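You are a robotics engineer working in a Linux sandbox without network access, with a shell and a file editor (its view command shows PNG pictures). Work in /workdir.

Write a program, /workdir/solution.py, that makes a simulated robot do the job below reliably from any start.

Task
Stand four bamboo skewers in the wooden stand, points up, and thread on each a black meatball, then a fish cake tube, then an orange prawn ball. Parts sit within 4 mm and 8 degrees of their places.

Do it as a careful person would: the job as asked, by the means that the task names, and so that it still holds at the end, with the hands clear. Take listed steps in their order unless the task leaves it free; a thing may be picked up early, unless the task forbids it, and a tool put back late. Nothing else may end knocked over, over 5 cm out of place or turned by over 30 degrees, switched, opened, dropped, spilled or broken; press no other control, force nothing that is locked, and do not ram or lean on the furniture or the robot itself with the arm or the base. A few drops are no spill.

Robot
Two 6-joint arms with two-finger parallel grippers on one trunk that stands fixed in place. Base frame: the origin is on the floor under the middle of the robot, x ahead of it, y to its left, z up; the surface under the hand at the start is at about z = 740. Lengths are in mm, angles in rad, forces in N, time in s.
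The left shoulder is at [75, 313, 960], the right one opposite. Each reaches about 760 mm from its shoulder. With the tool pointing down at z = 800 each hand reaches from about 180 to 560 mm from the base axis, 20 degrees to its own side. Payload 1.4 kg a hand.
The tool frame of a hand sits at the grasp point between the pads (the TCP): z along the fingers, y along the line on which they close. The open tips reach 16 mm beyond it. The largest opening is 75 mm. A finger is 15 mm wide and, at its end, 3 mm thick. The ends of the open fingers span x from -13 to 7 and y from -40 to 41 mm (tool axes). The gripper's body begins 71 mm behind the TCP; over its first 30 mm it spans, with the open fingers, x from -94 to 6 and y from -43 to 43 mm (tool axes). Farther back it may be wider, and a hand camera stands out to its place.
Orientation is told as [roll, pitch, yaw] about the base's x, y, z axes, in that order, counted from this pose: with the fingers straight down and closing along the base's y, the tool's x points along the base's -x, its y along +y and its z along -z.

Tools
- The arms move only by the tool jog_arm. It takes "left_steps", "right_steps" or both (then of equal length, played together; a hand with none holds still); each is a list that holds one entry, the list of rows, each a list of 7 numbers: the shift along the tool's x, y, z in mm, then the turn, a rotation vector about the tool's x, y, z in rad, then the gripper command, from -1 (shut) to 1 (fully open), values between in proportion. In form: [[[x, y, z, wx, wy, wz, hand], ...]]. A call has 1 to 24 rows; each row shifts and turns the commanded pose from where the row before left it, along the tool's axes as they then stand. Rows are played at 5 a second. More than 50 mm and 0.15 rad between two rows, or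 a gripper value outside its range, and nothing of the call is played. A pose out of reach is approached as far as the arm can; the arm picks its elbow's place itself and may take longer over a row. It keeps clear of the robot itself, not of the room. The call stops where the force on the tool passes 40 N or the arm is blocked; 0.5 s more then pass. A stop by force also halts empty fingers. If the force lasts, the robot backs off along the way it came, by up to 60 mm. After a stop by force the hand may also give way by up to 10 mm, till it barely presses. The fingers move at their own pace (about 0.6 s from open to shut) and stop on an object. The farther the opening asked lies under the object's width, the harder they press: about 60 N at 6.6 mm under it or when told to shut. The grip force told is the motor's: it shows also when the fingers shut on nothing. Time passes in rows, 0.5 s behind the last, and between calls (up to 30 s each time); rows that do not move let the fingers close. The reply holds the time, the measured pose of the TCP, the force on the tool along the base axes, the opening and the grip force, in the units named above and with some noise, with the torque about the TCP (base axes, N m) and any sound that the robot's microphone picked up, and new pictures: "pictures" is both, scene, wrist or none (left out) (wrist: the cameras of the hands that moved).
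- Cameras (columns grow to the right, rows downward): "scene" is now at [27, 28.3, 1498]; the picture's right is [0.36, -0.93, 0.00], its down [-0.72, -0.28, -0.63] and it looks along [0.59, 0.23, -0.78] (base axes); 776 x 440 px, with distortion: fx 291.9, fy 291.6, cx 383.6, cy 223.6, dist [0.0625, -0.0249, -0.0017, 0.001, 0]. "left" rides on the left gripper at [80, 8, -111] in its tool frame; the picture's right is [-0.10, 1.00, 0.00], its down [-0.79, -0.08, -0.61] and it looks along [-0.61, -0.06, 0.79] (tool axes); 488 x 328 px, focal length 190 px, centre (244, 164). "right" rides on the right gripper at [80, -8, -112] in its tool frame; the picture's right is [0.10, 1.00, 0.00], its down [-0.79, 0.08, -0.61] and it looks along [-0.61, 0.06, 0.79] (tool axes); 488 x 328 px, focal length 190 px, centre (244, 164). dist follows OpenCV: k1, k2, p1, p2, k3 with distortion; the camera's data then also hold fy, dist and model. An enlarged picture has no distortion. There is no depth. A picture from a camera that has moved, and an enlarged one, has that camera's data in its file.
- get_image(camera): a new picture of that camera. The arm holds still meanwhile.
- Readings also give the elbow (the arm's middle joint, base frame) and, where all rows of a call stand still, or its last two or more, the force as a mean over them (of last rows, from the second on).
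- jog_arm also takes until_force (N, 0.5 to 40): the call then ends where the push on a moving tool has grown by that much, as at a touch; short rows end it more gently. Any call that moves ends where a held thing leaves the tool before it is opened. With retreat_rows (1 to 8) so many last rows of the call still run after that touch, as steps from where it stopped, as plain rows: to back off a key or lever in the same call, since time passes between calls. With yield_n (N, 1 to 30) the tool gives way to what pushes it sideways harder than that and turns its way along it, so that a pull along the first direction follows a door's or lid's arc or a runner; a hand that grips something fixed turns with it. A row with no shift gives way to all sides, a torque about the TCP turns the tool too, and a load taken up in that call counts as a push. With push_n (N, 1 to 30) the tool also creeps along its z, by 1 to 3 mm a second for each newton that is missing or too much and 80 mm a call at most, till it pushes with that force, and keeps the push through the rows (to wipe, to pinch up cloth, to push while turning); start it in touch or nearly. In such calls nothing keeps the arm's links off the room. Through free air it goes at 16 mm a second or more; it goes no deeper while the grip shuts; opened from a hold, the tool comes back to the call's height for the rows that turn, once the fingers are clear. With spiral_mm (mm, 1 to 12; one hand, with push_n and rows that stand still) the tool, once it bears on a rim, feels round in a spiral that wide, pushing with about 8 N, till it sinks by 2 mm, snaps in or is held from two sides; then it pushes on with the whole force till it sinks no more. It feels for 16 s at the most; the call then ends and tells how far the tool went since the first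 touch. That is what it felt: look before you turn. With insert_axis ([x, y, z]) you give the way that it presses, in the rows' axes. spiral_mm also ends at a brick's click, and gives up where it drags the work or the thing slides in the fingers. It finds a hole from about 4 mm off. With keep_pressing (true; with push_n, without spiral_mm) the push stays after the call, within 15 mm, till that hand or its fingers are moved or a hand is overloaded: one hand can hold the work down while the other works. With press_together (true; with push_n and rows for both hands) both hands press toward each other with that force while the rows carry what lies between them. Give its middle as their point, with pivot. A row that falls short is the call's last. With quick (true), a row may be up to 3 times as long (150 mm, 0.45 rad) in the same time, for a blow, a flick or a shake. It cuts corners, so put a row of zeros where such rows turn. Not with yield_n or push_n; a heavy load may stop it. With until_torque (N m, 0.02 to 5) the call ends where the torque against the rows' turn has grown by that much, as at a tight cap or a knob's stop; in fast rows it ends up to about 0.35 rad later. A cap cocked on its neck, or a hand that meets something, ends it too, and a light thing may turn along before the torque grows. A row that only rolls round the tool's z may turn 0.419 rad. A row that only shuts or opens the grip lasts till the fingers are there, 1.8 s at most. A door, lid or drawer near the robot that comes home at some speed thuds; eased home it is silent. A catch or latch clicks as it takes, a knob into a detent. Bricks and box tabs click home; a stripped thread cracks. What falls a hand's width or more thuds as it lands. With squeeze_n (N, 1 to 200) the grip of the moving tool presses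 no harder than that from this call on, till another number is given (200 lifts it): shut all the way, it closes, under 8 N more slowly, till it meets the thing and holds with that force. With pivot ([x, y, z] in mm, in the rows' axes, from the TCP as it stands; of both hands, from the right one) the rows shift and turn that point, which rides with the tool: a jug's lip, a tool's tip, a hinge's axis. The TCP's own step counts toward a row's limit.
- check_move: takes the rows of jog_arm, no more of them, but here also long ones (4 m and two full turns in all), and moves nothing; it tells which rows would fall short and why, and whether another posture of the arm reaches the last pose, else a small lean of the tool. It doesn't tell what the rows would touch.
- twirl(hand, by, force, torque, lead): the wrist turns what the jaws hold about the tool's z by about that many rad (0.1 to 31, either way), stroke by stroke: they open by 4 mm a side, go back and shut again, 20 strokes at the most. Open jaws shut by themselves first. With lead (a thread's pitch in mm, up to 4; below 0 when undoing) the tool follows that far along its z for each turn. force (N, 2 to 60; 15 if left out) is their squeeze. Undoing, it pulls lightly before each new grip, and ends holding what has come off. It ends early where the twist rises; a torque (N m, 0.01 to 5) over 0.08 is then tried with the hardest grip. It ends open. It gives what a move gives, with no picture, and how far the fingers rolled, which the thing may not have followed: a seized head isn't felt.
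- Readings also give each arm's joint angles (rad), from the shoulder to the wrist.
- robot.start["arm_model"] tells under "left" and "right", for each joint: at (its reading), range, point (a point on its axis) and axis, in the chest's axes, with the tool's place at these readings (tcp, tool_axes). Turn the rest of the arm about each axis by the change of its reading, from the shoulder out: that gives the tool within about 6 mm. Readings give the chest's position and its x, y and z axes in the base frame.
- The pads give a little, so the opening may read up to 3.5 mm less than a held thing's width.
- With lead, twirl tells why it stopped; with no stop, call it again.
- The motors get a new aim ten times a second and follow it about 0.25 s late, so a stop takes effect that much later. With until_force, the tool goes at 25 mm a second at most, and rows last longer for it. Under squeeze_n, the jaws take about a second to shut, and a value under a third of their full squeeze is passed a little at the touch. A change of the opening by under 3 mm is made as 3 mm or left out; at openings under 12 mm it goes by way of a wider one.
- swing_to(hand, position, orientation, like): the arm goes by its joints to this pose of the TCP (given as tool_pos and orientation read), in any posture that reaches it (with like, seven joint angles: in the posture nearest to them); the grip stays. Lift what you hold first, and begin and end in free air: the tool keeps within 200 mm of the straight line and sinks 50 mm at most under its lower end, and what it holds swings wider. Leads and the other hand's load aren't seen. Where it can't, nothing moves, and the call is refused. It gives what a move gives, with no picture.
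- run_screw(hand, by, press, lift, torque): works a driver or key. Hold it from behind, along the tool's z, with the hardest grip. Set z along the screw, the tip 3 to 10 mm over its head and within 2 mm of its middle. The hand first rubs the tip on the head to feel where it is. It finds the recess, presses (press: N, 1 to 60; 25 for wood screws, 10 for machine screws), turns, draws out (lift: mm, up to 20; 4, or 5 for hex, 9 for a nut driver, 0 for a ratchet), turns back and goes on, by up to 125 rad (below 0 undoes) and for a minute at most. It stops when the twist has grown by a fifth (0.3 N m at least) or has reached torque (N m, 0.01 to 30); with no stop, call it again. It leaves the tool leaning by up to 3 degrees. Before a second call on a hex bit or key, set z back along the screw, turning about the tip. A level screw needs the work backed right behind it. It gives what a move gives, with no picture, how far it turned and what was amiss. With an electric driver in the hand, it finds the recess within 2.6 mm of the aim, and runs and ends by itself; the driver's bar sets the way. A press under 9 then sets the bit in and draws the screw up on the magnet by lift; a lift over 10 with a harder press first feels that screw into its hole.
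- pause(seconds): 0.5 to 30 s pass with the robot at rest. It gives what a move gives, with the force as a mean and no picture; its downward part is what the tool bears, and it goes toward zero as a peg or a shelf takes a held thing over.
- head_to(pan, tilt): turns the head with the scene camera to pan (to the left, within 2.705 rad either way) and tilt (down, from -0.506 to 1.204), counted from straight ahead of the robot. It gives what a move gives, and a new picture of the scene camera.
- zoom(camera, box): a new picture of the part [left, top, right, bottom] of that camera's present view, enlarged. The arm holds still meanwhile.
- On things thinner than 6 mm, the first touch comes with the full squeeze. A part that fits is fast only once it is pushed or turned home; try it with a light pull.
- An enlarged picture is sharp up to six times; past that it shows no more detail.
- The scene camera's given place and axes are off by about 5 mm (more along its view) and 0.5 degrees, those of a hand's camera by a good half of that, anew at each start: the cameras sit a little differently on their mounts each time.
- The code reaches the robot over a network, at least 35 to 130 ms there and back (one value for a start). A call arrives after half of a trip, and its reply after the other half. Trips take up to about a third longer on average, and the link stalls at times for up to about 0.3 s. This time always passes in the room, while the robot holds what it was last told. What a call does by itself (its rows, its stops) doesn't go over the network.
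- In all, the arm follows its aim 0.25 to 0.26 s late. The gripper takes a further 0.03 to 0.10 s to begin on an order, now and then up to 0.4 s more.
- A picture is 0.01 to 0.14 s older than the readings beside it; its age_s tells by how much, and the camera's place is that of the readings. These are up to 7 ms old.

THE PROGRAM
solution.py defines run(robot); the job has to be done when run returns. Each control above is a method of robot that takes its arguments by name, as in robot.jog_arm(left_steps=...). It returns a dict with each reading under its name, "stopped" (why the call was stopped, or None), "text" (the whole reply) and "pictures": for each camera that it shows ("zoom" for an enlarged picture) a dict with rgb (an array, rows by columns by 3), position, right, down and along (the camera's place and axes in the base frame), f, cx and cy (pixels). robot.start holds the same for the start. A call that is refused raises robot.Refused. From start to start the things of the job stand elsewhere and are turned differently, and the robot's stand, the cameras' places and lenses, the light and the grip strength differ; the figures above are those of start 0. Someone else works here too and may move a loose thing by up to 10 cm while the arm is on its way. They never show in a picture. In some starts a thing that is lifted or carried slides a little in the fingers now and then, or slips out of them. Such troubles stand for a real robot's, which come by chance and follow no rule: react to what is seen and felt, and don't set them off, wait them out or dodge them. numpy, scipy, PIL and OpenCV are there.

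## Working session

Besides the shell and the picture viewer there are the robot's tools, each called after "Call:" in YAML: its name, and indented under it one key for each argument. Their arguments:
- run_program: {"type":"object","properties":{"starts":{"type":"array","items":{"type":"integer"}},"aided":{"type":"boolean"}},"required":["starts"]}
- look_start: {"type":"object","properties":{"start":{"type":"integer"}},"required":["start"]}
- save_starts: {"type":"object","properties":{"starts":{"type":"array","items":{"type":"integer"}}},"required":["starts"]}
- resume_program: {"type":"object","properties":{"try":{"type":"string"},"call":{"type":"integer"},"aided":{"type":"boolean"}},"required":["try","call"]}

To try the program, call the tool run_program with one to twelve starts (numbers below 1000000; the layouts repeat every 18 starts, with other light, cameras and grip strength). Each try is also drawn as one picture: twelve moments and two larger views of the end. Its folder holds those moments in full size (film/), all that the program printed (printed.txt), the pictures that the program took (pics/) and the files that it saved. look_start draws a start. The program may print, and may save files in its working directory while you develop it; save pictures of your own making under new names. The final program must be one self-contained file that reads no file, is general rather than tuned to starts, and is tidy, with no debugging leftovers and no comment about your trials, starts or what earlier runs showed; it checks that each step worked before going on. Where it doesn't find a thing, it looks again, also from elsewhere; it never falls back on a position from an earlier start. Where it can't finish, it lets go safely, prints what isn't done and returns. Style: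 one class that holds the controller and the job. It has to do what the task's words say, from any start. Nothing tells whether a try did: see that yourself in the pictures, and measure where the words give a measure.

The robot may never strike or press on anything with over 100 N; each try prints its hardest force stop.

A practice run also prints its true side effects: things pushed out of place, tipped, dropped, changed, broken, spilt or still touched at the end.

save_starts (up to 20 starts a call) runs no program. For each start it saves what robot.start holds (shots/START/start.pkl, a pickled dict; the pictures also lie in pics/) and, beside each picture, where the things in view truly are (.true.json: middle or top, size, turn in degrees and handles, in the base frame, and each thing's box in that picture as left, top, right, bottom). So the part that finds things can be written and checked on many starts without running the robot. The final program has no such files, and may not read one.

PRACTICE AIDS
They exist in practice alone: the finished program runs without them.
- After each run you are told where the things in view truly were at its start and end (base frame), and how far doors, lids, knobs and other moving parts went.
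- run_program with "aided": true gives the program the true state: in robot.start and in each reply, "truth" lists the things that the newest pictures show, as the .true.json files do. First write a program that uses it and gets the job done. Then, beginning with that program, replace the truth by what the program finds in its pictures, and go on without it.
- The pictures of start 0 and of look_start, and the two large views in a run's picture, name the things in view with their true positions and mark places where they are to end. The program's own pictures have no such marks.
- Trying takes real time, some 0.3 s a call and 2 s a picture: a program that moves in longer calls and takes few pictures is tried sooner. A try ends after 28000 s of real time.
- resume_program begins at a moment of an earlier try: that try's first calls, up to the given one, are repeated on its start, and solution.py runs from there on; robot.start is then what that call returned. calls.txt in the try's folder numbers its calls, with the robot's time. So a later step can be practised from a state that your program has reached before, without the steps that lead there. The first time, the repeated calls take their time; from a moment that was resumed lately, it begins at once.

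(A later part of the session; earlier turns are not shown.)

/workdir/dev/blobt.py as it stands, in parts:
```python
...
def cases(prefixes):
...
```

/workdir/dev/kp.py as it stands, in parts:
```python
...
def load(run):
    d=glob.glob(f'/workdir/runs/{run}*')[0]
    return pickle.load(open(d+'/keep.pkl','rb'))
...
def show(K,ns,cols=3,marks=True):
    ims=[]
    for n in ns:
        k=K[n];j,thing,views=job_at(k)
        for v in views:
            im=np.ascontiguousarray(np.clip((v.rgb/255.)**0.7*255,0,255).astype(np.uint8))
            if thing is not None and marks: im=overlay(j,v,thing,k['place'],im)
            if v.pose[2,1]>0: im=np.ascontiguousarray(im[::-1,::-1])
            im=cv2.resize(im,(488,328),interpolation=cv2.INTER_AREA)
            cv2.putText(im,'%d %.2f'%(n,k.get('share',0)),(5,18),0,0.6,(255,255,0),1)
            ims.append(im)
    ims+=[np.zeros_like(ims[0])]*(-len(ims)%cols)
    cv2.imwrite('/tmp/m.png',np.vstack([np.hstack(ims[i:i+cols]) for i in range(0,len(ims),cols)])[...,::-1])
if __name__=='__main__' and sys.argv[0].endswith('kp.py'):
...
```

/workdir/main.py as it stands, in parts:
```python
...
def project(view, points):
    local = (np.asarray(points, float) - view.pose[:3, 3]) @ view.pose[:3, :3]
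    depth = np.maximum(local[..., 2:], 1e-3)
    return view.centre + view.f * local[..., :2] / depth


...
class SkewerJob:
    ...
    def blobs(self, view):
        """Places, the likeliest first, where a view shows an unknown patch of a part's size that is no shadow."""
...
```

```bash
cd /workdir && grep -n -v "look#\|drive" runs/035_start64/log.txt | cut -c1-190 | sed -n 1,175p
```

```text
1:   0.0 c0    recover
2:   0.0 c0    survey
3:   0.0 c0     travel right P[ 250. -470. 1000.] z[ 0.  0. -1.]
5:   3.4 c1     travel left P[ 250.  470. 1000.] z[ 0.  0. -1.]
7:   7.0 c2     find_fixtures
8:   7.0 c9     fit#0 skewer share 0.97 moved [-0.2  -0.14 -0.12] [ 0.04  0.38 -0.  ] 
9:   7.0 c9     fit#1 skewer share 0.96 moved [-0.14 -0.12 -0.08] [ 0.03  0.3  -0.02] est-true [-0.2  0.1 -0.1] tilt 0.3/0.0
10:   7.0 c9     fit#2 skewer share 0.98 moved [ 0.07 -0.18  0.13] [-0.01 -0.07 -0.06] est-true [-0.5  0.1  0.1] tilt 0.1/0.0
11:   7.0 c9     fit#3 skewer share 0.98 moved [-0.24 -0.16 -0.19] [0.06 0.44 0.05] est-true [-0.1  0.1 -0.2] tilt 0.4/0.0
12:   7.0 c10    found meatball[460.5 345.8 762.2] [0. 0. 1.] est-true [0.2 0.6 0.2] tilt 0.0/0.0
13:   7.0 c11    found meatball[342.1 159.4 752.5] [-0.63  0.61  0.48] est-true [-0.3  0.1 -0.5] tilt 61.0/121.0
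14:   7.0 c11    found meatball[493.4 213.8 762.2] [0. 0. 1.] est-true [0.3 0.4 0.2] tilt 0.0/0.0
15:   7.0 c12    found prawn ball[ 441.4 -164.   762.2] [0. 0. 1.] est-true [-0.1 -0.   0.2] tilt 0.0/0.0
16:   7.0 c13    found fish cake tube[567.6 319.4 762.7] [0. 0. 1.] est-true [ 0.2  0.6 -0.3] tilt 0.0/0.0
17:   7.0 c14    found prawn ball[ 366.5 -158.4  752.5] [0. 0. 1.] est-true [-0.   0.1  0.5] tilt 0.0/0.0
18:   7.0 c15    found meatball[368.1 310.9 752.5] [0. 0. 1.] est-true [-0.4  0.4  0.5] tilt 0.0/0.0
19:   7.0 c16    found fish cake tube[640.2  85.4 762.7] [0. 0. 1.] est-true [ 0.3  0.1 -0.3] tilt 0.0/0.0
20:   7.0 c17    found fish cake tube[675.4 381.1 762.7] [0. 0. 1.] est-true [ 0.4  0.6 -0.3] tilt 0.0/0.0
21:   7.0 c17    found prawn ball[399.6 -29.2 762.2] [0. 0. 1.] est-true [-0.1  0.1  0.2] tilt 0.0/0.0
22:   7.0 c17    found prawn ball[400.3  66.  762.2] [0. 0. 1.] est-true [0.2 0.2 0.2] tilt 0.0/0.0
23:   7.0 c19    found fish cake tube[439.8  99.  798.3] [-0.  1.  0.] est-true [-200.2   13.7   35.3] tilt 90.0/0.0
24:   7.0 c19   STEP
25:   7.0 c19   calibrate left
26:  20.1 c20    opening left 75.0 () -> 75.0 0.1 
27:  20.1 c20    travel left P[375.7 116.2 960. ] z[ 0.17 -0.09 -0.98]
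30:  24.8 c23    travel left P[355.8 129.8 900. ] z[ 0.61 -0.32 -0.72]
33:  28.3 c26    travel left P[430.6 129.1 900. ] z[ 0.26 -0.35 -0.9 ]
36:  31.9 c29    travel left P[384.5  64.2 890. ] z[ 0.47  0.01 -0.88]
39:  35.9 c32    travel left P[414.1 103.1 880. ] z[ 0.61 -0.36 -0.71]
42:  39.3 c35    travel left P[390.2 114.8 870. ] z[ 0.15 -0.09 -0.98]
45:  42.6 c38   STEP
46:  42.6 c38   calibrate right
47:  42.6 c38    travel left P[ 250.  470. 1000.] z[ 0.  0. -1.]
49:  47.7 c40    opening right 75.0 () -> 75.0 0.1 
50:  47.7 c40    travel right P[391.6 -12.3 960. ] z[ 0.24  0.21 -0.95]
53:  53.1 c43    travel right P[375.4 -23.2 900. ] z[ 0.46  0.39 -0.8 ]
56:  56.4 c46    travel right P[434.  -13.4 900. ] z[ 0.2   0.36 -0.91]
59:  59.3 c49    travel right P[400.1  38.  890. ] z[ 0.43  0.15 -0.89]
62:  62.9 c52    travel right P[413.9  19.4 880. ] z[ 0.6   0.43 -0.67]
65:  65.9 c55    travel right P[398.4  -3.2 870. ] z[ 0.16  0.14 -0.98]
68:  69.3 c58   STEP
69:  69.3 c58   fetch_food plan(left meatball[342.1 159.4 752.5] 1.59) None
70:  69.3 c58    watch right
71:  69.3 c58     travel right P[ 326.1 -151.8  985. ] z[ 0.41  0.58 -0.71]
73:  73.7 c60     opening right 75.0 () -> 75.0 0.1 
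75:  75.5 c62    opening left 39.0 () -> 39.1 0.0 
76:  75.5 c62    travel left P[326.8 174.3 803.1] z[ 0.55 -0.53 -0.64]
79:  81.2 c65    fit#18 meatball share 0.98 moved [-1.18 -0.63  0.63] [0. 0. 0.] est-true [-1.5 -0.6  0.1] tilt 61.0/121.0
80:  81.2 c65    close_on left meatball[341.  158.8 753.1] [ 0.83 -0.76  0.99] array
81:  81.2 c65     glide left P[336.4 163.2 761.7] z[ 0.55 -0.53 -0.64]
84:  84.0 c68     fit#20 meatball share 0.91 moved [1.42 1.09 0.43] [0. 0. 0.] est-true [-0.1  0.5  0.6] tilt 48.8/121.0
85:  84.0 c68     settle left [-1.   0.   7.5] [342.39 159.9  755.06] [2.00,1.00,2.00]
88:  86.6 c70      = True
89:  87.4 c71     opening left 27.5 () -> 27.9 0.0 
90:  88.7 c72     opening left 25.8 () -> 25.1 1.4 
91:  88.7 c72    glide left P[326.8 174.3 803.1] z[ 0.55 -0.53 -0.64] 8
93:  90.9 c73   STEP
94:  90.9 c73   set_down left
95:  90.9 c73    travel left P[323.8 -24.1 807.8] z[ 0.01 -0.02 -1.  ]
98:  95.6 c75    glide left P[333.3 -35.7 767.8] z[ 0.01 -0.02 -1.  ] 8
100:  97.9 c76    settle left [ 0.53 -0.01  9.27] [332.85 -36.87 753.  ] [4,4,1.00]
104: 101.0 c79     = False
105: 101.0 c79    let_go left
106: 102.0 c80     opening left 39.0 () -> 39.1 0.0 
107: 102.0 c80    glide left P[323.3 -23.6 809.2] z[ 0.02 -0.02 -1.  ] 8
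109: 104.4 c81   survey
110: 104.4 c81    travel left P[ 250.  470. 1000.] z[ 0.  0. -1.]
112: 109.5 c82    travel right P[ 250. -470. 1000.] z[ 0.  0. -1.]
114: 113.9 c83    find_fixtures
115: 113.9 c89    fit#22 skewer share 0.97 moved [-0.11 -0.16 -0.06] [-0.03  0.19 -0.  ] est-true [-0.4  0.2 -0.1] tilt 0.2/0.0
116: 113.9 c89    fit#23 skewer share 0.97 moved [-0.13 -0.13 -0.08] [ 0.01  0.27 -0.01] est-true [-0.3  0.1 -0.1] tilt 0.3/0.0
117: 113.9 c89    fit#24 skewer share 0.98 moved [ 0.07 -0.16  0.1 ] [-0.02 -0.12 -0.03] est-true [-0.6  0.2  0.1] tilt 0.1/0.0
118: 113.9 c89    fit#25 skewer share 0.97 moved [-0.16 -0.15 -0.08] [0.06 0.41 0.05] est-true [-0.1  0.1 -0.1] tilt 0.4/0.0
119: 113.9 c90    found meatball[460.5 345.8 762.2] [0. 0. 1.] est-true [0.2 0.6 0.2] tilt 0.0/0.0
120: 113.9 c90    found meatball[493.4 213.7 762.2] [0. 0. 1.] est-true [0.3 0.4 0.2] tilt 0.0/0.0
121: 113.9 c91    found meatball[337.2 -39.8 752.5] [0. 0. 1.] est-true [-0.5 -0.1  0.5] tilt 0.0/180.0
122: 113.9 c92    found prawn ball[ 441.4 -164.   762.2] [0. 0. 1.] est-true [-0.2 -0.   0.2] tilt 0.0/0.0
123: 113.9 c93    found fish cake tube[567.6 319.4 762.7] [0. 0. 1.] est-true [ 0.2  0.6 -0.3] tilt 0.0/0.0
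124: 113.9 c93    found prawn ball[ 366.4 -158.4  752.5] [0. 0. 1.] est-true [-0.1  0.1  0.5] tilt 0.0/0.0
125: 113.9 c94    found meatball[368.1 310.9 752.5] [0. 0. 1.] est-true [-0.4  0.4  0.5] tilt 0.0/0.0
126: 113.9 c95    found fish cake tube[640.2  85.5 762.7] [0. 0. 1.] est-true [ 0.2  0.2 -0.3] tilt 0.0/0.0
127: 113.9 c96    found fish cake tube[675.3 381.1 762.7] [0. 0. 1.] est-true [ 0.3  0.6 -0.3] tilt 0.0/0.0
128: 113.9 c96    found prawn ball[399.8 -29.2 762.2] [0. 0. 1.] est-true [0.1 0.1 0.2] tilt 0.0/0.0
129: 113.9 c97    found prawn ball[400.2  65.9 762.2] [0. 0. 1.] est-true [0.2 0.2 0.2] tilt 0.0/0.0
130: 113.9 c97    found fish cake tube[439.8  99.  798.3] [-0.01  1.    0.  ] est-true [-200.2   13.7   35.3] tilt 90.0/0.0
131: 113.9 c97   STEP
132: 113.9 c97   fetch_food plan(left fish cake tube[439.8  99.  798.3] 0.53) None
133: 113.9 c97    watch right
134: 113.9 c97     travel right P[ 326.  -151.9  985. ] z[ 0.41  0.58 -0.71]
136: 131.8 c99     opening right 75.0 () -> 75.0 0.0 
138: 132.6 c100   travel left P[439.8  86.9 851.8] z[ 0.   -0.5  -0.87]
141: 137.9 c103   fit#28 fish cake tube share 0.56 moved [ 3.41 -1.1  -0.09] [0. 0. 0.] est-true [-196.8   12.6   35.2] tilt 90.0/0.0
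142: 137.9 c103   close_on left fish cake tube[443.2  97.9 798.2] [-0.  -1.5  0. ] array
143: 137.9 c103    glide left P[443.2 100.8 809.7] z[ 0.   -0.5  -0.87]
146: 140.7 c106    fit#30 fish cake tube share 0.54 moved [0.23 0.07 0.  ] [0. 0. 0.] est-true [-196.5   12.7   35.2] tilt 90.0/0.0
147: 140.7 c106    settle left [-1.   0.   7.5] [443.41  97.94 799.72] [2.00,1.00,2.00]
151: 143.9 c109     = True
152: 144.9 c110    opening left 23.0 () -> 23.2 0.3 
153: 145.7 c111    opening left 21.1 () -> 20.5 1.5 
154: 145.7 c111   glide left P[439.8  86.9 851.8] z[ 0.   -0.5  -0.87] 8
157: 148.7 c114   fit#32 fish cake tube share 0.34 moved [0.15 2.17 0.49] [-1.62 -0.01 -0.01] est-true [-199.6    1.3   80. ] tilt 88.4/0.0
158: 148.7 c114   fit#33 fish cake tube share 0.49 moved [-2.72  4.32 -2.02] [8.91 0.07 0.04] est-true [-202.5    3.4   77.4] tilt 81.1/0.0
159: 148.7 c114   fit#34 fish cake tube share 0.64 moved [-0.83  3.97 -0.95] [7.41 0.06 0.03] est-true [-200.6    3.1   78.5] tilt 82.6/0.0
160: 148.7 c114   fit#35 fish cake tube share 0.31 moved [-0.13  2.69 -1.81] [1.52 0.01 0.01] est-true [-199.9    1.1   77.8] tilt 66.5/0.0
161: 148.7 c114   fit#36 fish cake tube share 0.50 moved [-0.12  2.74 -0.06] [-3.84 -0.03 -0.02] est-true [-199.9    2.4   79.6] tilt 68.8/0.0
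162: 148.7 c114   fit#37 fish cake tube share 0.33 moved [-0.26  5.02  0.79] [-11.06  -0.09  -0.05] est-true [-200.     2.9   80.7] tilt 29.0/0.0
163: 148.7 c114   fit#38 fish cake tube share 0.38 moved [-0.05  2.32  1.88] [-0.8  -0.01 -0.  ] est-true [-199.8    2.5   81.9] tilt 40.8/0.0
164: 148.7 c114   fit#39 fish cake tube share 0.42 moved [ 0.04  2.84 -0.34] [2.29 0.02 0.01] est-true [-199.7    0.4   80.1] tilt 17.3/0.0
165: 148.7 c114   fit#40 fish cake tube share 0.53 moved [0.92 2.57 1.27] [15.17  0.12  0.06] est-true [-198.9    3.    81.9] tilt 0.3/0.0
166: 148.7 c114  STEP
167: 148.7 c114  set_down left
168: 148.7 c114   travel left P[467.  280.5 808.7] z[ 0.78  0.14 -0.6 ]
172: 157.7 c119   fit#43 fish cake tube share 0.08 moved [-0.19 -0.24  0.52] [ 0.05 -0.25 -0.  ] est-true [-91.3 -36.2  45.6] tilt 0.3/0.0
173: 157.7 c119   fit#44 fish cake tube share 0.45 moved [-1.   -0.57 -9.52] [-1.01  5.49  0.03] est-true [-92.1 -36.5  35.6] tilt 5.8/0.0
174: 157.7 c119   fit#45 fish cake tube share 0.41 moved [-1.42 -0.5  -8.81] [-0.23  1.24  0.01] est-true [-92.5 -36.5  36.3] tilt 1.5/0.0
175: 157.7 c119   fit#46 fish cake tube share 0.24 moved [-1.31 -1.18 -6.06] [-0.65  3.52  0.02] est-true [-91.1 -36.9  37.5] tilt 28.8/0.0
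176: 157.7 c119   fit#47 fish cake tube share 0.33 moved [-0.71  0.82 -7.76] [-0.72  3.9   0.02] est-true [-93.6 -35.5  38.2] tilt 20.8/0.0
177: 157.7 c119   fit#48 fish cake tube share 0.18 moved [-0.93 -0.53 -6.69] [ 0. -0. -0.] est-true [-90.3 -36.1  34.8] tilt 50.2/0.0
178: 157.7 c119   fit#49 fish cake tube share 0.17 moved [-0.5   1.4  -8.13] [-0.72  3.92  0.02] est-true [-95.4 -35.3  37.9] tilt 45.8/0.0
179: 157.7 c119   fit#50 fish cake tube share 0.14 moved [-0.26 -0.82 -3.32] [ 0.26 -1.44 -0.01] est-true [-90.  -36.5  36.2] tilt 73.8/0.0
180: 157.7 c119   fit#51 fish cake tube share 0.16 moved [-2.59 -1.56 -9.91] [ 0.03 -0.18 -0.  ] est-true [-99.3 -38.5  35.3] tilt 74.9/0.0
181: 157.7 c119   RAISE the fish cake tube doesn't show in the left hand
182: 157.7 c119  recover
183: 157.7 c119   glide left P[466.9 279.9 808. ] z[ 0.78  0.14 -0.61] 8
186: 160.2 c122   fit#53 fish cake tube share 0.08 moved [-0.19 -0.21  0.59] [ 0.06 -0.32  0.  ] est-true [-91.  -37.7  44.7] tilt 0.4/0.0
187: 160.2 c122   fit#54 fish cake tube share 0.38 moved [ -1.16  -0.8  -10.03] [-1.3   7.25 -0.03] est-true [-92.  -38.3  34.1] tilt 7.3/0.0
188: 160.2 c122   fit#55 fish cake tube share 0.44 moved [-1.47  0.2  -9.11] [-0.64  3.6  -0.01] est-true [-92.3 -37.3  35. ] tilt 3.6/0.0
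189: 160.2 c122   fit#56 fish cake tube share 0.21 moved [-0.48 -0.39 -6.29] [-0.66  3.72 -0.01] est-true [-90.  -37.6  36.2] tilt 28.8/0.0
190: 160.2 c122   fit#57 fish cake tube share 0.27 moved [-0.47  0.67 -7.73] [-0.4   2.26 -0.01] est-true [-93.1 -37.1  37.2] tilt 22.7/0.0
191: 160.2 c122   fit#58 fish cake tube share 0.15 moved [-0.67 -0.59 -6.58] [ 0.12 -0.68  0.  ] est-true [-89.7 -37.8  34. ] tilt 49.3/0.0
192: 160.2 c122   fit#59 fish cake tube share 0.12 moved [-0.09  0.85 -8.43] [-0.37  2.05 -0.01] est-true [-94.7 -37.3  36.6] tilt 47.9/0.0
193: 160.2 c122   fit#60 fish cake tube share 0.14 moved [-1.42 -1.28 -3.34] [-0.03  0.17 -0.  ] est-true [-90.8 -38.5  35.2] tilt 75.2/0.0
194: 160.2 c122   fit#61 fish cake tube share 0.17 moved [ -1.94  -0.97 -11.24] [ 1.17 -6.55  0.02] est-true [-98.4 -39.5  32.9] tilt 81.7/0.0
195: 160.2 c122  survey
196: 160.2 c122   travel left P[ 250.  470. 1000.] z[ 0.  0. -1.]
198: 164.2 c123   travel right P[ 250. -470. 1000.] z[ 0.  0. -1.]
200: 168.6 c124   find_fixtures
201: 168.6 c130   fit#62 skewer share 0.97 moved [-0.17 -0.13 -0.09] [0.04 0.38 0.  ] est-true [-0.2  0.1 -0.1] tilt 0.4/0.0
202: 168.6 c130   fit#63 skewer share 0.97 moved [-0.13 -0.12 -0.11] [-0.    0.22 -0.02] est-true [-0.3  0.2 -0.1] tilt 0.2/0.0
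203: 168.6 c130   fit#64 skewer share 0.97 moved [ 0.08 -0.18  0.12] [-0.04 -0.13 -0.03] est-true [-0.6  0.2  0.1] tilt 0.1/0.0
204: 168.6 c130   fit#65 skewer share 0.98 moved [-0.19 -0.13 -0.11] [0.07 0.43 0.05] est-true [-0.1  0.1 -0.1] tilt 0.4/0.0
205: 168.6 c131   found meatball[460.5 345.8 762.2] [0. 0. 1.] est-true [0.3 0.6 0.2] tilt 0.0/0.0
206: 168.6 c132   found meatball[561.4 238.6 762.2] [0. 0. 1.] est-true [0.4 0.9 0.2] tilt 0.0/0.0
207: 168.6 c133   found prawn ball[ 441.4 -164.1  762.2] [0. 0. 1.] est-true [-0.1 -0.   0.2] tilt 0.0/0.0
208: 168.6 c134   found meatball[337.2 -39.8 752.5] [0. 0. 1.] est-true [-0.5 -0.1  0.5] tilt 0.0/180.0
209: 168.6 c134   found fish cake tube[567.5 319.3 762.7] [0. 0. 1.] est-true [ 0.1  0.5 -0.3] tilt 0.0/0.0
210: 168.6 c134   found prawn ball[ 366.4 -158.4  752.5] [0. 0. 1.] est-true [-0.1  0.   0.5] tilt 0.0/0.0
211: 168.6 c134   found fish cake tube[640.2  85.5 762.7] [0. 0. 1.] est-true [ 0.2  0.2 -0.3] tilt 0.0/0.0
212: 168.6 c135   found meatball[368.1 310.9 752.5] [0. 0. 1.] est-true [-0.4  0.4  0.5] tilt 0.0/0.0
213: 168.6 c136   found fish cake tube[675.4 381.1 762.7] [0. 0. 1.] est-true [ 0.3  0.6 -0.3] tilt 0.0/0.0
214: 168.6 c136   found prawn ball[399.6 -29.2 762.2] [0. 0. 1.] est-true [-0.   0.1  0.2] tilt 0.0/0.0
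215: 168.6 c137   found prawn ball[400.2  65.9 762.2] [0. 0. 1.] est-true [0.1 0.2 0.2] tilt 0.0/0.0
216: 168.6 c138   found fish cake tube[439.9  99.1 798.3] [-0.  1.  0.] est-true [-200.1   13.8   35.3] tilt 90.0/0.0
217: 168.6 c138  STEP
218: 168.6 c138  fetch_food plan(left fish cake tube[439.9  99.1 798.3] 0.53) None
219: 168.6 c138   watch right
220: 168.6 c138    travel right P[ 326.2 -151.8  985. ] z[ 0.41  0.58 -0.71]
222: 186.9 c140    opening right 75.0 () -> 75.0 0.0 
224: 188.8 c142   opening left 39.0 () -> 39.4 0.0 
225: 188.8 c142   travel left P[439.9  86.9 851.8] z[ 0.   -0.5  -0.87]
228: 194.0 c145   fit#68 fish cake tube share 0.59 moved [ 3.44 -1.18 -0.05] [0. 0. 0.] est-true [-196.6   12.6   35.3] tilt 90.0/0.0
229: 194.0 c145   close_on left fish cake tube[443.3  97.9 798.3] [-0.  -1.5  0. ] array
230: 194.0 c145    glide left P[443.3 100.8 809.7] z[ 0.   -0.5  -0.87]
233: 196.8 c148    fit#70 fish cake tube share 0.54 moved [0.3  0.3  0.03] [0. 0. 0.] est-true [-196.3   12.9   35.3] tilt 90.0/0.0
234: 196.8 c148    settle left [-1.   0.   7.5] [443.62  98.18 799.78] [2.00,1.00,2.00]
239: 201.4 c152     = True
240: 202.4 c153    opening left 23.0 () -> 23.2 0.3 
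241: 203.2 c154    opening left 21.1 () -> 20.1 0.4 
242: 204.2 c155    opening left 39.0 () -> 39.4 0.0 
243: 205.2 c156    opening left 22.5 () -> 22.3 0.1 
244: 206.0 c157    opening left 20.2 () -> 19.2 0.4 
245: 207.0 c158    opening left 39.0 () -> 39.4 0.0 
246: 208.0 c159    opening left 22.0 () -> 22.3 0.1 
247: 209.3 c160    opening left 20.2 () -> 19.2 0.3 
248: 210.3 c161    opening left 39.0 () -> 39.4 0.0 
```

View /workdir/runs/035_start64/film.png

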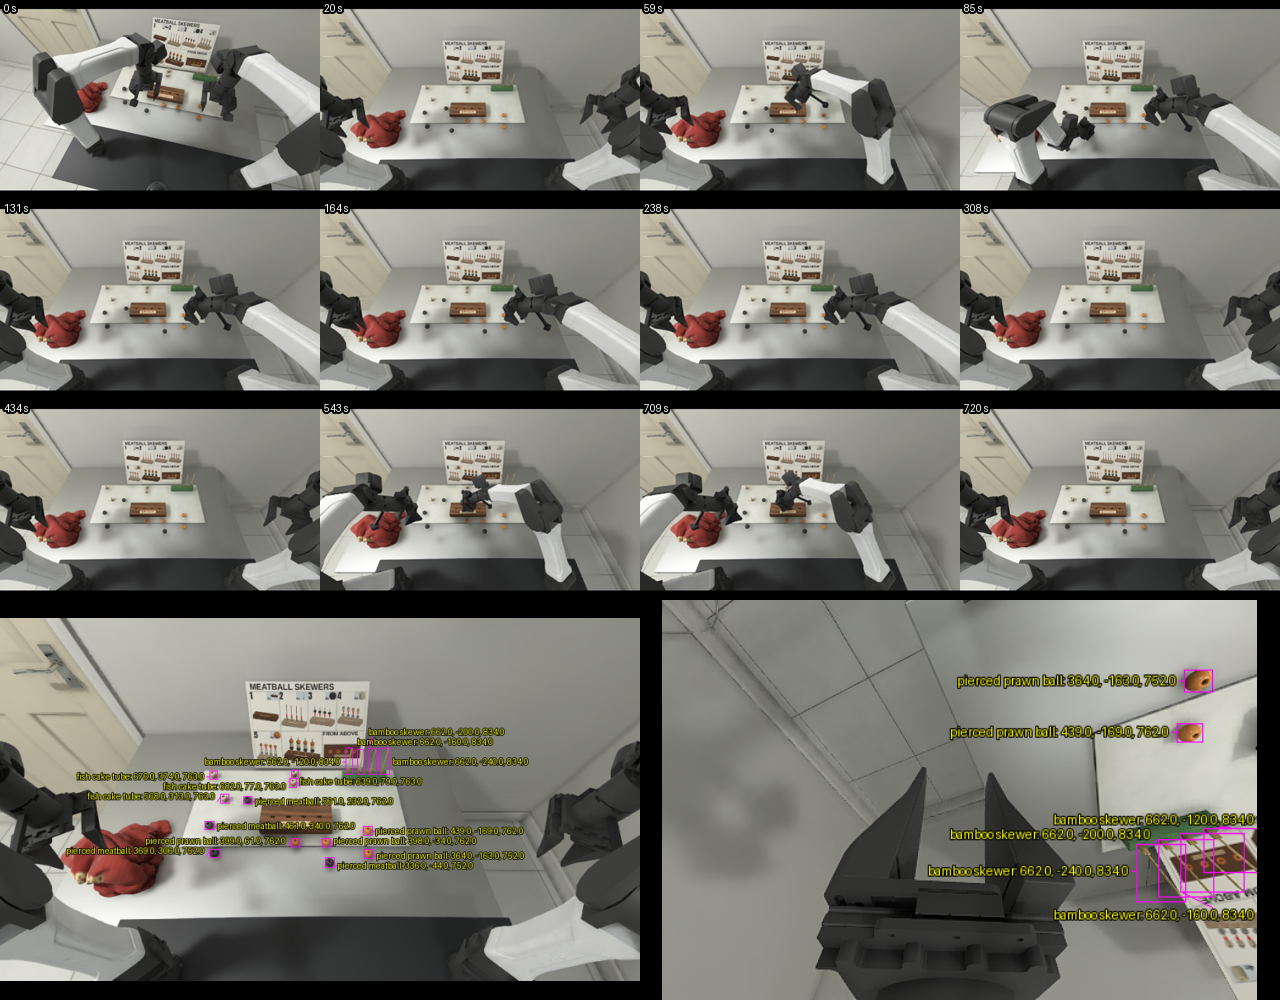

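```bash
cd /workdir && ls runs/035_start64/pics | head -30; cat dev/blobt.py; ls dev
```

```text
000_left.json
000_left.png
000_right.json
000_right.png
000_scene.json
000_scene.png
004_scene.json
004_scene.png
005_zoom.json
005_zoom.png
006_zoom.json
006_zoom.png
007_zoom.json
007_zoom.png
008_zoom.json
008_zoom.png
009_zoom.json
009_zoom.png
010_zoom.json
010_zoom.png
011_zoom.json
011_zoom.png
012_zoom.json
012_zoom.png
013_zoom.json
013_zoom.png
014_zoom.json
014_zoom.png
015_zoom.json
015_zoom.png
import sys; sys.path.insert(0,'/workdir/dev')
from kp import *
import json,os
def cases(prefixes):
  for d in sorted(sum([glob.glob(f'/workdir/runs/{p}*') for p in prefixes],[])):
    run=d.split('/')[-1]
    snaps,_=pickle.load(open(d+'/snaps.pkl','rb')); c=sorted(snaps)[0]
    j=snap(run,c)
    ws=[]
    for f in sorted(glob.glob(d+'/pics/0[01]*_zoom.json'))[:12]:
        m=json.load(open(f))
        if m['f']<700 and m['position'][2]>1300: ws.append((f,m))
    f,m=ws[-1]; m['rgb']=cv2.imread(f[:-4]+'png')[...,::-1]
    v=j.view_of(m); v.pose=v.pose@j.scene_fix; v.white=j.scene.white; v.arms=j.arms_in_sight(v)
    K=load(run); k=next(k for k in K if k['W'] is not None and len(k['truth'])>10)
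    T=[carry(k['W'],t['centre']) for t in K[0]['truth'] if 'centre' in t and any(n in t['name'] for n in ('meatball','tube','prawn'))]
    yield run,j,v,np.array(T)
if __name__=='__main__':
  pk='/tmp/blobcases.pkl'
  if not os.path.exists(pk):
    C=[]
    for run,j,v,T in cases(['028','029','030','031']):
        j.troubles=None
        for a in j.arms: a.whole=None; a.finger_views=[]
        j.parts=[]; j.skewers=[]; v.rgb=v.rgb.astype(np.uint8); j.scene.rgb=None
        C.append((run,vars(j),v,T))
    pickle.dump(C,open(pk,'wb'))
  worst=[]
  for run,jv,v,T in pickle.load(open(pk,'rb')):
    j=SkewerJob.__new__(SkewerJob); vars(j).update(jv); v.rgb=v.rgb.astype(np.float32)
    B=np.array(j.blobs(v)); D=cdist(T,B)
    ranks=[int(np.flatnonzero(d<12)[0]) if d.min()<12 else 99 for d in D]
    worst.append(max(ranks))
    print(run,len(T),len(B),sorted(ranks)[-4:],'off %.1f'%D.min(1).max(),T[np.argmax(ranks)].round())
  print(sorted(worst))
ba.py
base.py
bias.py
blobt.py
build.sh
curve.py
dips.py
ed.py
endtilt.py
fake.py
fault.py
feel.py
fing.pkl
fitk.py
ftest.py
ftest2.py
gaps.py
hooks.py
kin.py
kinsim.py
kp.py
lean.py
lk.py
lookstat.py
mont.py
p1.py
p2.py
p3.py
p4.py
pnp.py
pnp2.py
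reload.py
relook.py
shares.py
slides.py
sum.py
t1.py
t2.py
vis.py
zz.py
```

```bash
cd /workdir && cat > dev/t3.py <<'E'
from blobt import *
for run,j,v,T in cases(['035_start64']):
    j.parts=[];j.skewers=[]
    B=np.array(j.blobs(v)); print(np.round(B[:24]))
    im=np.ascontiguousarray(v.rgb.astype(np.uint8)); im=cv2.resize(im,None,fx=2,fy=2,interpolation=cv2.INTER_CUBIC)
    for n,p in enumerate(project(v,B[:24])): cv2.putText(im,str(n),tuple(np.int32(2*p)+[10,0]),0,0.5,(255,0,255),1)
    z=cv2.imread('/workdir/runs/035_start64/pics/017_zoom.png')
    print(z.shape,im.shape)
    cv2.imwrite('/tmp/m.png',np.vstack([im[100:650,300:1300,::-1],cv2.resize(z,(1000,567))]))
E
cd dev; python3 t3.py
```

```text
[[ 461.  346.  762.]
 [ 340.  159.  752.]
 [ 492.  210.  762.]
 [ 444. -165.  762.]
 [ 563.  316.  762.]
 [ 366. -159.  752.]
 [ 365.  309.  753.]
 [ 635.   85.  762.]
 [ 671.  377.  762.]
 [ 401.  -29.  762.]
 [ 403.   65.  762.]
 [ 271.  470.  752.]
 [ 445.   25.  800.]
 [ 444.  103.  800.]
 [ 679.   83.  762.]
 [ 669.  -99.  798.]
 [ 662. -248.  798.]
 [ 518.  174.  800.]
 [ 519.  -44.  800.]
 [ 518.   64.  800.]
 [ 518.  124.  800.]
 [ 520.  100.  800.]
 [ 669. -134.  798.]
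 [ 712.  -81.  762.]]
(443, 776, 3) (886, 1552, 3)
```

View /tmp/m.png

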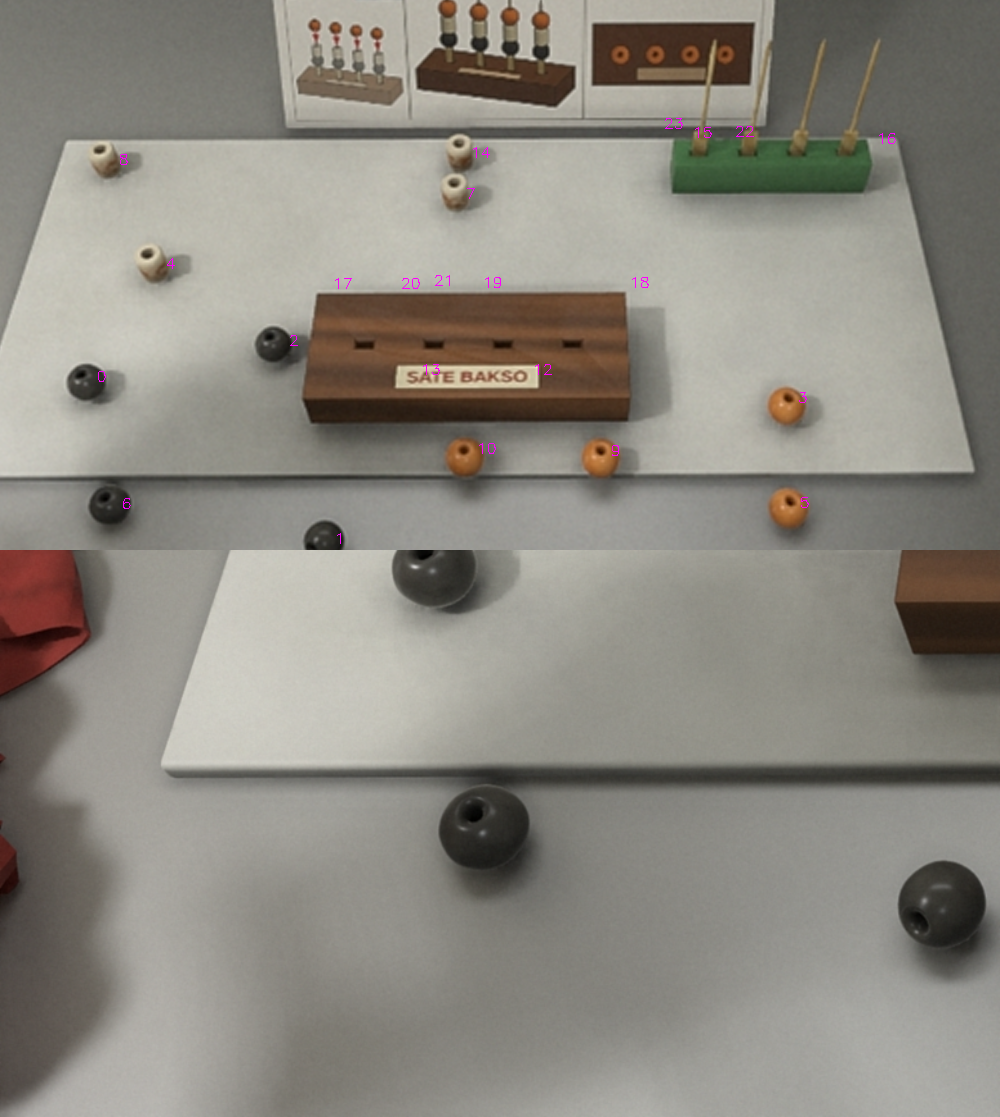

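```bash
cd /workdir && cat dev/slides.py; cat > dev/sights.py <<'E'
import sys,re,glob,numpy as np
R={}
for d in sorted(sum([glob.glob(f'/workdir/runs/{r}*') for r in sys.argv[1:]],[])):
    L=open(d+'/log.txt').read().splitlines();on=False
    for l in L:
        if 'fetch_food' in l: on=True
        if ' settle ' in l or 'STEP' in l or 'RAISE' in l: on=False
        m=re.search(r'fit#\d+ ([a-z ]+) share ([\d.]+).*est-true \[(.*?)\]',l)
        if on and m:
            e=np.linalg.norm([float(x) for x in m[3].split()])
            R.setdefault((m[1],e<8),[]).append(float(m[2]))
for k,v in sorted(R.items()): print(k,len(v),np.sort(v)[:12] if k[1] else np.sort(v)[-12:])
E
python3 dev/sights.py 028 029 030 031 032 033 034 035; python3 dev/slides.py 028 029 030 031 032 | tail -30
```

```text
import sys; sys.path.insert(0,'/workdir'); sys.path.insert(0,'/workdir/dev')
from kp import *
for d in sorted(sum([glob.glob(f'/workdir/runs/{r}*') for r in sys.argv[1:]],[])):
    K=pickle.load(open(d+'/keep.pkl','rb'))
    last=None;out=[]
    for n,k in enumerate(K):
        if k['tag']!='fit': continue
        if not k['held']:
            if all(a['load'] is None for a in k['arms'].values()): last=None
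            continue
        a=k['arms'][k['held'][0]]
        tool=k['before']@inverse(a['hold'])
        name='bamboo' if k['kind']=='skewer' else k['kind']
        p=carry(k['place'],TIP/2 if name=='bamboo' else np.zeros(3))
        c=[(carry(k['W'],t['centre']),t) for t in k['truth'] if name in t['name'] and 'centre' in t]
        if not c: continue
        q,t=min(c,key=lambda c:np.linalg.norm(c[0]-p))
        h=carry(inverse(tool),q)
        if last is not None and np.linalg.norm(h-last[0])>2.4: out.append('#%d%s %s tilt %d->%d'%(n,name[0],np.round(h-last[0],1),last[1],t['tilt']))
        last=(h,t['tilt'])
    print(d.split('/')[-1],out,flush=True)
('fish cake tube', np.False_) 26 [0.54 0.54 0.56 0.56 0.57 0.57 0.59 0.59 0.59 0.62 0.92 1.  ]
('fish cake tube', np.True_) 305 [0.   0.81 0.84 0.84 0.84 0.84 0.84 0.84 0.85 0.85 0.85 0.85]
('meatball', np.False_) 9 [0.   0.   0.04 0.05 0.09 0.95 0.95 0.98 0.98]
('meatball', np.True_) 360 [0.76 0.78 0.82 0.82 0.82 0.82 0.82 0.84 0.84 0.84 0.85 0.85]
('prawn ball', np.False_) 5 [0.   0.65 0.75 0.87 0.89]
('prawn ball', np.True_) 303 [0.58 0.64 0.67 0.67 0.69 0.69 0.71 0.71 0.71 0.73 0.73 0.75]
028_start26 ['#25b [-1.2 -1.5 -1.8] tilt 0->0', '#190f [0.1 1.3 2.1] tilt 0->2']
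028_start28 ['#90b [-3.3 -0.6  1.3] tilt 1->0']
028_start29 []
028_start30 ['#23m [-5.2  0.5 -3.3] tilt 120->170']
028_start31 []
028_start32 []
029_start33 []
029_start35 ['#37p [ 67.6  61.7 -57.8] tilt 0->121', '#49b [  44.7 -300.9  -70. ] tilt 0->0', '#51b [ -8.9  -1.7 -11.1] tilt 0->0', '#60b [  -7.1 -275.5    4.9] tilt 0->0', '#62b [-2.9 -1.2  6.8] tilt 0->0', '#64b [-13.5   1.6  -6.7] tilt 0->0', '#73b [ -26.8 -237.9   31.7] tilt 0->0', '#75b [-11.2   0.  -11.8] tilt 0->0', '#84b [ -55.7 -192.8   74.3] tilt 0->0', '#86b [-8.2  5.5  7.1] tilt 0->0', '#88b [-10.6   1.7  -7.4] tilt 0->0', '#98m [189.1  22.8  23.6] tilt 0->0', '#101m [-13.5   1.7  -9.9] tilt 0->0', '#104m [-31.4  -2.  -55.8] tilt 0->0', '#114m [197.5  17.5 -19.4] tilt 0->0', '#117m [-20.8   0.1  -2.1] tilt 0->0', '#120m [-42.1   4.1 -50.8] tilt 0->0', '#130m [196.7  85.8  19.5] tilt 0->0', '#133m [-20.   -3.   -4.5] tilt 0->0', '#136m [-35.4   2.4 -58.4] tilt 0->0', '#146m [175.4 146.   31.9] tilt 0->0', '#149m [-12.5  -3.8  -8.1] tilt 0->0', '#152m [-36.1   7.2 -57.7] tilt 0->0', '#162f [ 18.8  77.7 139.6] tilt 0->0', '#165f [-20.   -0.5 -11.9] tilt 0->0', '#168f [-24.1   0.9 -51.4] tilt 0->0', '#178f [ 12.7  96.5 154.7] tilt 0->0', '#184f [-24.4  -7.3 -16. ] tilt 0->0', '#187f [-27.6   5.9 -50.8] tilt 0->0', '#197f [-57.6 -47.9 187.2] tilt 0->0', '#200f [-20.8  -4.4 -21.1] tilt 0->0', '#203f [-22.6   1.3 -47.7] tilt 0->0', '#213f [-12.4 -22.8 192. ] tilt 0->0', '#216f [-15.6  -5.1 -18.8] tilt 0->0', '#219f [-44.8   2.9 -38.3] tilt 0->0']
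029_start36 ['#152f [1.5 1.8 1.4] tilt 0->1']
029_start40 ['#36b [-1.4 -1.5  1.8] tilt 2->0']
029_start42 []
029_start45 ['#23p [ 1.3  1.5 -2.3] tilt 59->9', '#35b [-2.9 -2.   0.5] tilt 1->1']
030_start37 ['#23b [-7.3  3.   4.1] tilt 1->2', '#34b [-5.   3.   3.1] tilt 0->1', '#47b [-1.7  1.9  0.4] tilt 0->1']
030_start38 ['#23b [-4.5  1.4  0.2] tilt 1->0']
030_start39 []
030_start41 ['#35b [  52.2 -298.2  -93.1] tilt 0->0', '#37b [ -7.3   2.3 -13. ] tilt 0->0', '#46b [   2.8 -274.3  -21.2] tilt 0->0', '#48b [-7.1  0.4 -9.1] tilt 0->0', '#57b [ -26.3 -240.9   18.2] tilt 0->0', '#59b [-5.9  4.8  6.8] tilt 0->0', '#61b [-13.5  -0.8 -11.9] tilt 0->0', '#70b [ -61.4 -196.8   59.6] tilt 0->0', '#72b [-12.1  10.9   9.9] tilt 0->0', '#74b [-11.3  -0.3 -10.9] tilt 0->0', '#84m [133.4 127.   61. ] tilt 0->0', '#87m [-17.9   2.4 -12. ] tilt 0->0', '#90m [-29.8  -2.8 -52.2] tilt 0->0', '#100m [241.7  34.8  29.3] tilt 0->0', '#103m [-11.4   6.5 -15.9] tilt 0->0', '#106m [-25.    6.2 -56.8] tilt 0->0', '#116m [228.4 -90.4 -73.6] tilt 0->170', '#119m [-17.1  -1.1 -10.2] tilt 170->170', '#122m [-38.1   1.5 -52.5] tilt 170->170', '#166f [ 0.6  2.4 -0.9] tilt 0->1']
030_start43 []
030_start44 ['#212f [2.6 0.4 2.5] tilt 0->1']
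031_start46 ['#155f [2.6 0.4 1.7] tilt 1->1']
031_start47 []
031_start48 ['#209f [-3.6 -0.3 -5.3] tilt 63->129', '#223f [ 0.5 -0.4  3.3] tilt 129->126', '#237f [ 0.1 -0.   3.5] tilt 126->127', '#255f [-1.  -0.1  3.1] tilt 133->160']
031_start49 []
031_start50 []
031_start51 []
032_start52 []
032_start53 ['#72b [-16.3  -1.1 -11.5] tilt 0->0', '#82b [-21.8  -0.2 -11.5] tilt 0->0', '#92b [-15.5   0.6 -14.4] tilt 0->0', '#102b [-2.9  4.9  8.2] tilt 0->0', '#104b [-20.8   2.2 -10.9] tilt 0->0', '#114m [189.7  47.5  30.4] tilt 0->0', '#117m [-15.9   1.9 -11.6] tilt 0->0', '#120m [-30.2  -3.1 -57.6] tilt 0->0', '#130m [201.7  18.2  -1. ] tilt 0->0', '#133m [-20.8  -0.1  -7.3] tilt 0->0', '#136m [-41.9   3.4 -55. ] tilt 0->0', '#146m [195.8  84.3   4. ] tilt 0->0', '#149m [-20.7  -5.   -8.5] tilt 0->0', '#152m [-39.5   4.9 -55.3] tilt 0->0', '#170m [170.3 151.1  44.4] tilt 0->0', '#173m [-14.8  -4.2  -9.4] tilt 0->0', '#176m [-30.6   4.1 -59.1] tilt 0->0', '#194f [ 21.9  75.  144.9] tilt 0->0', '#197f [-23.6   1.7 -19.5] tilt 0->0', '#200f [-22.1  -2.2 -48.4] tilt 0->0', '#210f [ 28.1  94.8 154.2] tilt 0->0', '#213f [-25.4  -3.8 -14.7] tilt 0->0', '#216f [-35.6   5.3 -46.2] tilt 0->0', '#226f [-49.4 -50.4 192.1] tilt 0->0', '#229f [-27.9  -4.6 -27.2] tilt 0->0', '#232f [-19.1   4.7 -44.9] tilt 0->0', '#256f [-109.1  -67.5  243.2] tilt 0->0', '#259f [-25.1  -7.5 -24.4] tilt 0->0', '#262f [-31.3   6.3 -49.7] tilt 0->0', '#272p [ 151.4 -148.7   60.2] tilt 180->180', '#275p [-20.9  -0.4 -11.3] tilt 180->180', '#278p [-14.   -0.3 -36.6] tilt 180->180']
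032_start54 ['#182f [-3.   0.  -0.5] tilt 4->4', '#183f [ 3.9 -0.  -0.2] tilt 4->4', '#184f [-4.4  0.  -0.8] tilt 4->4', '#185f [ 4.9  0.  -0.2] tilt 4->4', '#188f [-3.   0.9  2.2] tilt 4->0', '#205f [2.8 0.  0.5] tilt 3->3', '#206f [-3.8  0.  -1.5] tilt 3->3', '#207f [ 5.1 -0.   0.9] tilt 3->3', '#208f [-5.6  0.  -2.3] tilt 3->3', '#209f [6.5 0.  1.1] tilt 3->3', '#212f [-3.5 -0.5  1.9] tilt 3->4', '#226f [ 2.8 -0.  -1.4] tilt 2->2', '#227f [-4.4  0.   1.1] tilt 2->2', '#228f [ 5.1  0.  -2.5] tilt 2->2', '#229f [-6.4  0.   1.6] tilt 2->2', '#230f [ 6.5 -0.  -3.2] tilt 2->2', '#233f [-2.6  0.1  4. ] tilt 2->2', '#237f [ 2.8 -0.  -0.9] tilt 2->2', '#238f [-4.2  0.   0.4] tilt 2->2', '#239f [ 5.  -0.  -1.7] tilt 2->2', '#240f [-6.1  0.   0.6] tilt 2->2', '#241f [ 6.4  0.  -2.1] tilt 2->2', '#244f [-1.9  0.7  3.7] tilt 2->4']
032_start55 []
032_start56 []
032_start57 []
```

```bash
cd /workdir && sed -n 672,690p runs/034_start61/log.txt | cut -c1-220; grep -h "RAISE" runs/02[89]*/log.txt runs/03[0-3]*/log.txt | cut -c14- | sed 's/^ *//' | sort | uniq -c | sort -rn
```

```text
 468.4 c384    glide left P[474.3 -14.5 921.4] z[ 0.63  0.12 -0.77] 8
 471.2 c385     drive left 9 dq [   1  -50 -174  224    0   -2] err [-4.3 -2.4 -6.4 -3.  -4.5 -1.3] [ 2.62 -0.28  3.35] F [0.2, -0.2, -2.0] w 38.6 0.1 
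 472.1 c386    look#143 left True [ 0.02 -0.41 -0.18] [-0.03 -0.03  0.05]
 472.1 c388    fit#144 skewer share 1.00 moved [-1.22  0.44 -0.18] [ 0.29  1.65 -0.06] est-true [-2.1  0.  -0.2] tilt 1.7/2.0
 472.1 c388    fit#145 meatball share 0.64 moved [ 1.07 -0.    1.42] [0. 0. 0.] est-true [-1.4  0.1  1.2] tilt 1.7/2.0
 472.1 c388   = True
 472.1 c388  STEP
 472.1 c388  fetch_food plan(left fish cake tube[542.4 294.  762.7] 1.71) skewer[474.  138.1 762. ]
 472.1 c388   watch right
 472.1 c388   travel left P[522.3 294.2 814.8] z[ 0.57 -0.01 -0.82]
 478.3 c389    drive left 20 dq [-738 -141  709 -708 -526 -830] err [ 3.8 -3.8  1.1  2.9  3.2  2.8] [-0.5  -1.38  1.08] F [0.6, -0.3, 2.0] w 38.6 0.0 
 479.1 c390   look#146 left True [0.08 0.48 1.11] [-0.06 -0.18 -0.02]
 479.1 c391   fit#147 fish cake tube share 0.00 moved [0. 0. 0.] [0. 0. 0.] est-true [30.1 55.5 -0.3] tilt 0.0/0.0
 479.1 c391   RAISE the fish cake tube is no longer where it was seen
 479.1 c391  recover
 479.1 c391   glide left P[522.3 294.2 814.8] z[ 0.57 -0.01 -0.82] 8
 480.6 c392    drive left 1 dq [ 1  9 -1 -4 -2 -2] err [ 4.3  2.7 -2.3  0.9  0.9  0.8] [ 0.21 -1.89 -0.61] F [-0.6, -0.1, 0.0] w 38.6 0.1 
 480.6 c392  survey
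 480.6 c392   travel left P[ 250.  470. 1000.] z[ 0.  0. -1.]
     24 RAISE the left arm finds no free way to [ 250.  470. 1000.]
     11 RAISE the fish cake tube doesn't show in the left hand
      5 RAISE the meatball is no longer where it was seen
      3 RAISE the meatball doesn't show in the left hand
      2 RAISE the left hand can't reach [463.  40. 944.]
      2 RAISE the fish cake tube is no longer where it was seen
      1 RAISE the right hand didn't come to rest at the skewer
      1 RAISE the right arm finds no free way to [341. -22. 802.]
      1 RAISE the prawn ball is no longer where it was seen
      1 RAISE the left hand didn't come to rest at the meatball
      1 RAISE the left hand couldn't be located in its pictures
      1 RAISE the left arm finds no free way to [440. 367. 816.]
      1 RAISE the fish cake tube doesn't show in its seat
```

```bash
cd /workdir/dev && cat > t4.py <<'E'
from kp import *
K=load('035_start66');last=None
for n,k in enumerate(K):
    c=[t for t in k['truth'] if 'meatball' in t['name'] and abs(t['centre'][0]-478)<20 and abs(t['centre'][1]-371)<20]
    if c and (last is None or np.abs(np.subtract(c[0]['centre'],last)).max()>0.5): last=c[0]['centre'];print(n,k['call'],last,c[0].get('tilt'))
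E
python3 t4.py; cd ..; grep -n "fetch_food\|set_down\|RAISE\|INJECT" runs/035_start66/log.txt | head -12 | cut -c1-170;  grep -n "found fish\|RAISE\|INJECT" runs/035_start62/log.txt | tail -42 | head -24| cut -c1-170
```

```text
0 9 [479.0, 369.0, 762.0] 0
22 90 [476.0, 374.0, 762.0] 0
69:  66.9 c55   fetch_food plan(left meatball[336.8  68.9 752.5] 0.27) None
100:  95.0 c76   set_down left
136: 116.8 c97   fetch_food plan(right prawn ball[ 354.3 -198.4  752.5] 0.41) None
148: 140.9 c104  fetch_food plan(right prawn ball[ 354.9 -198.3  753.5] 1.22) None
168: 160.0 c116  set_down right
337: 288.9 c213    INJECT drop skewer[ 611.9 -124.3  825. ]
352: 296.6 c220   RAISE the skewer doesn't show in the right hand
454: 368.9 c280   RAISE no further skewer is within reach
489: 400.1 c305   RAISE no further skewer is within reach
524: 431.6 c330   RAISE no further skewer is within reach
559: 462.7 c355   RAISE no further skewer is within reach
594: 494.0 c380   RAISE no further skewer is within reach
16:   5.9 c13    found fish cake tube[621.9  17.8 762.7] [0. 0. 1.] est-true [ 0.2  0.1 -0.3] tilt 0.0/0.0
18:   5.9 c14    found fish cake tube[555.7 339.7 762.7] [0. 0. 1.] est-true [ 0.4  0.6 -0.3] tilt 0.0/0.0
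21:   5.9 c16    found fish cake tube[700.  384.  762.7] [0. 0. 1.] est-true [ 0.5  0.6 -0.3] tilt 0.0/0.0
22:   5.9 c16    found fish cake tube[697.9 209.7 762.7] [0. 0. 1.] est-true [ 0.3  0.3 -0.3] tilt 0.0/0.0
422: 321.8 c268    INJECT drop meatball[425.2 226.9 885.1]
438: 329.4 c275    RAISE the meatball doesn't show in the left hand
466: 341.5 c288   found fish cake tube[555.7 339.7 762.7] [0. 0. 1.] est-true [ 0.4  0.6 -0.3] tilt 0.0/0.0
468: 341.5 c289   found fish cake tube[621.9  17.8 762.7] [0. 0. 1.] est-true [ 0.2  0.  -0.3] tilt 0.0/0.0
470: 341.5 c291   found fish cake tube[700.  384.  762.7] [0. 0. 1.] est-true [ 0.5  0.6 -0.3] tilt 0.0/0.0
471: 341.5 c291   found fish cake tube[697.8 209.7 762.7] [0. 0. 1.] est-true [ 0.2  0.3 -0.3] tilt 0.0/0.0
728: 507.3 c417    INJECT drop fish cake tube[514.6 249.  886.8]
744: 514.0 c424    RAISE the fish cake tube doesn't show in the left hand
776: 526.2 c437   found fish cake tube[622.   17.8 762.7] [0. 0. 1.] est-true [ 0.3  0.1 -0.3] tilt 0.0/0.0
778: 526.2 c439   found fish cake tube[515.2 248.7 762.7] [0. 0. 1.] est-true [ 0.4  0.4 -0.3] tilt 0.0/0.0
779: 526.2 c440   found fish cake tube[697.9 209.7 762.7] [0. 0. 1.] est-true [ 0.3  0.3 -0.3] tilt 0.0/0.0
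821: 554.7 c459   found fish cake tube[621.9  17.8 762.7] [0. 0. 1.] est-true [ 0.2  0.1 -0.3] tilt 0.0/0.0
823: 554.7 c461   found fish cake tube[515.2 248.6 762.7] [0. 0. 1.] est-true [ 0.4  0.4 -0.3] tilt 0.0/0.0
824: 554.7 c462   found fish cake tube[700.  384.  762.7] [0. 0. 1.] est-true [ 0.5  0.6 -0.3] tilt 0.0/0.0
825: 554.7 c462   found fish cake tube[698.  209.7 762.7] [0. 0. 1.] est-true [ 0.4  0.3 -0.3] tilt 0.0/0.0
998: 679.0 c553    INJECT drop fish cake tube[492.8  39.7 942.2]
1014: 685.6 c560    RAISE the fish cake tube doesn't show in the left hand
1044: 698.0 c571   found fish cake tube[616.9 -38.3 760.5] [-0.2   0.98  0.  ] est-true [-0.5 -0.1  0.5] tilt 90.0/90.0
1049: 698.0 c574   found fish cake tube[697.9 209.7 762.7] [0. 0. 1.] est-true [ 0.2  0.3 -0.3] tilt 0.0/0.0
1147: 768.0 c625   found fish cake tube[616.9 -38.3 760.5] [-0.21  0.98  0.  ] est-true [-0.5 -0.1  0.5] tilt 90.0/90.0
```

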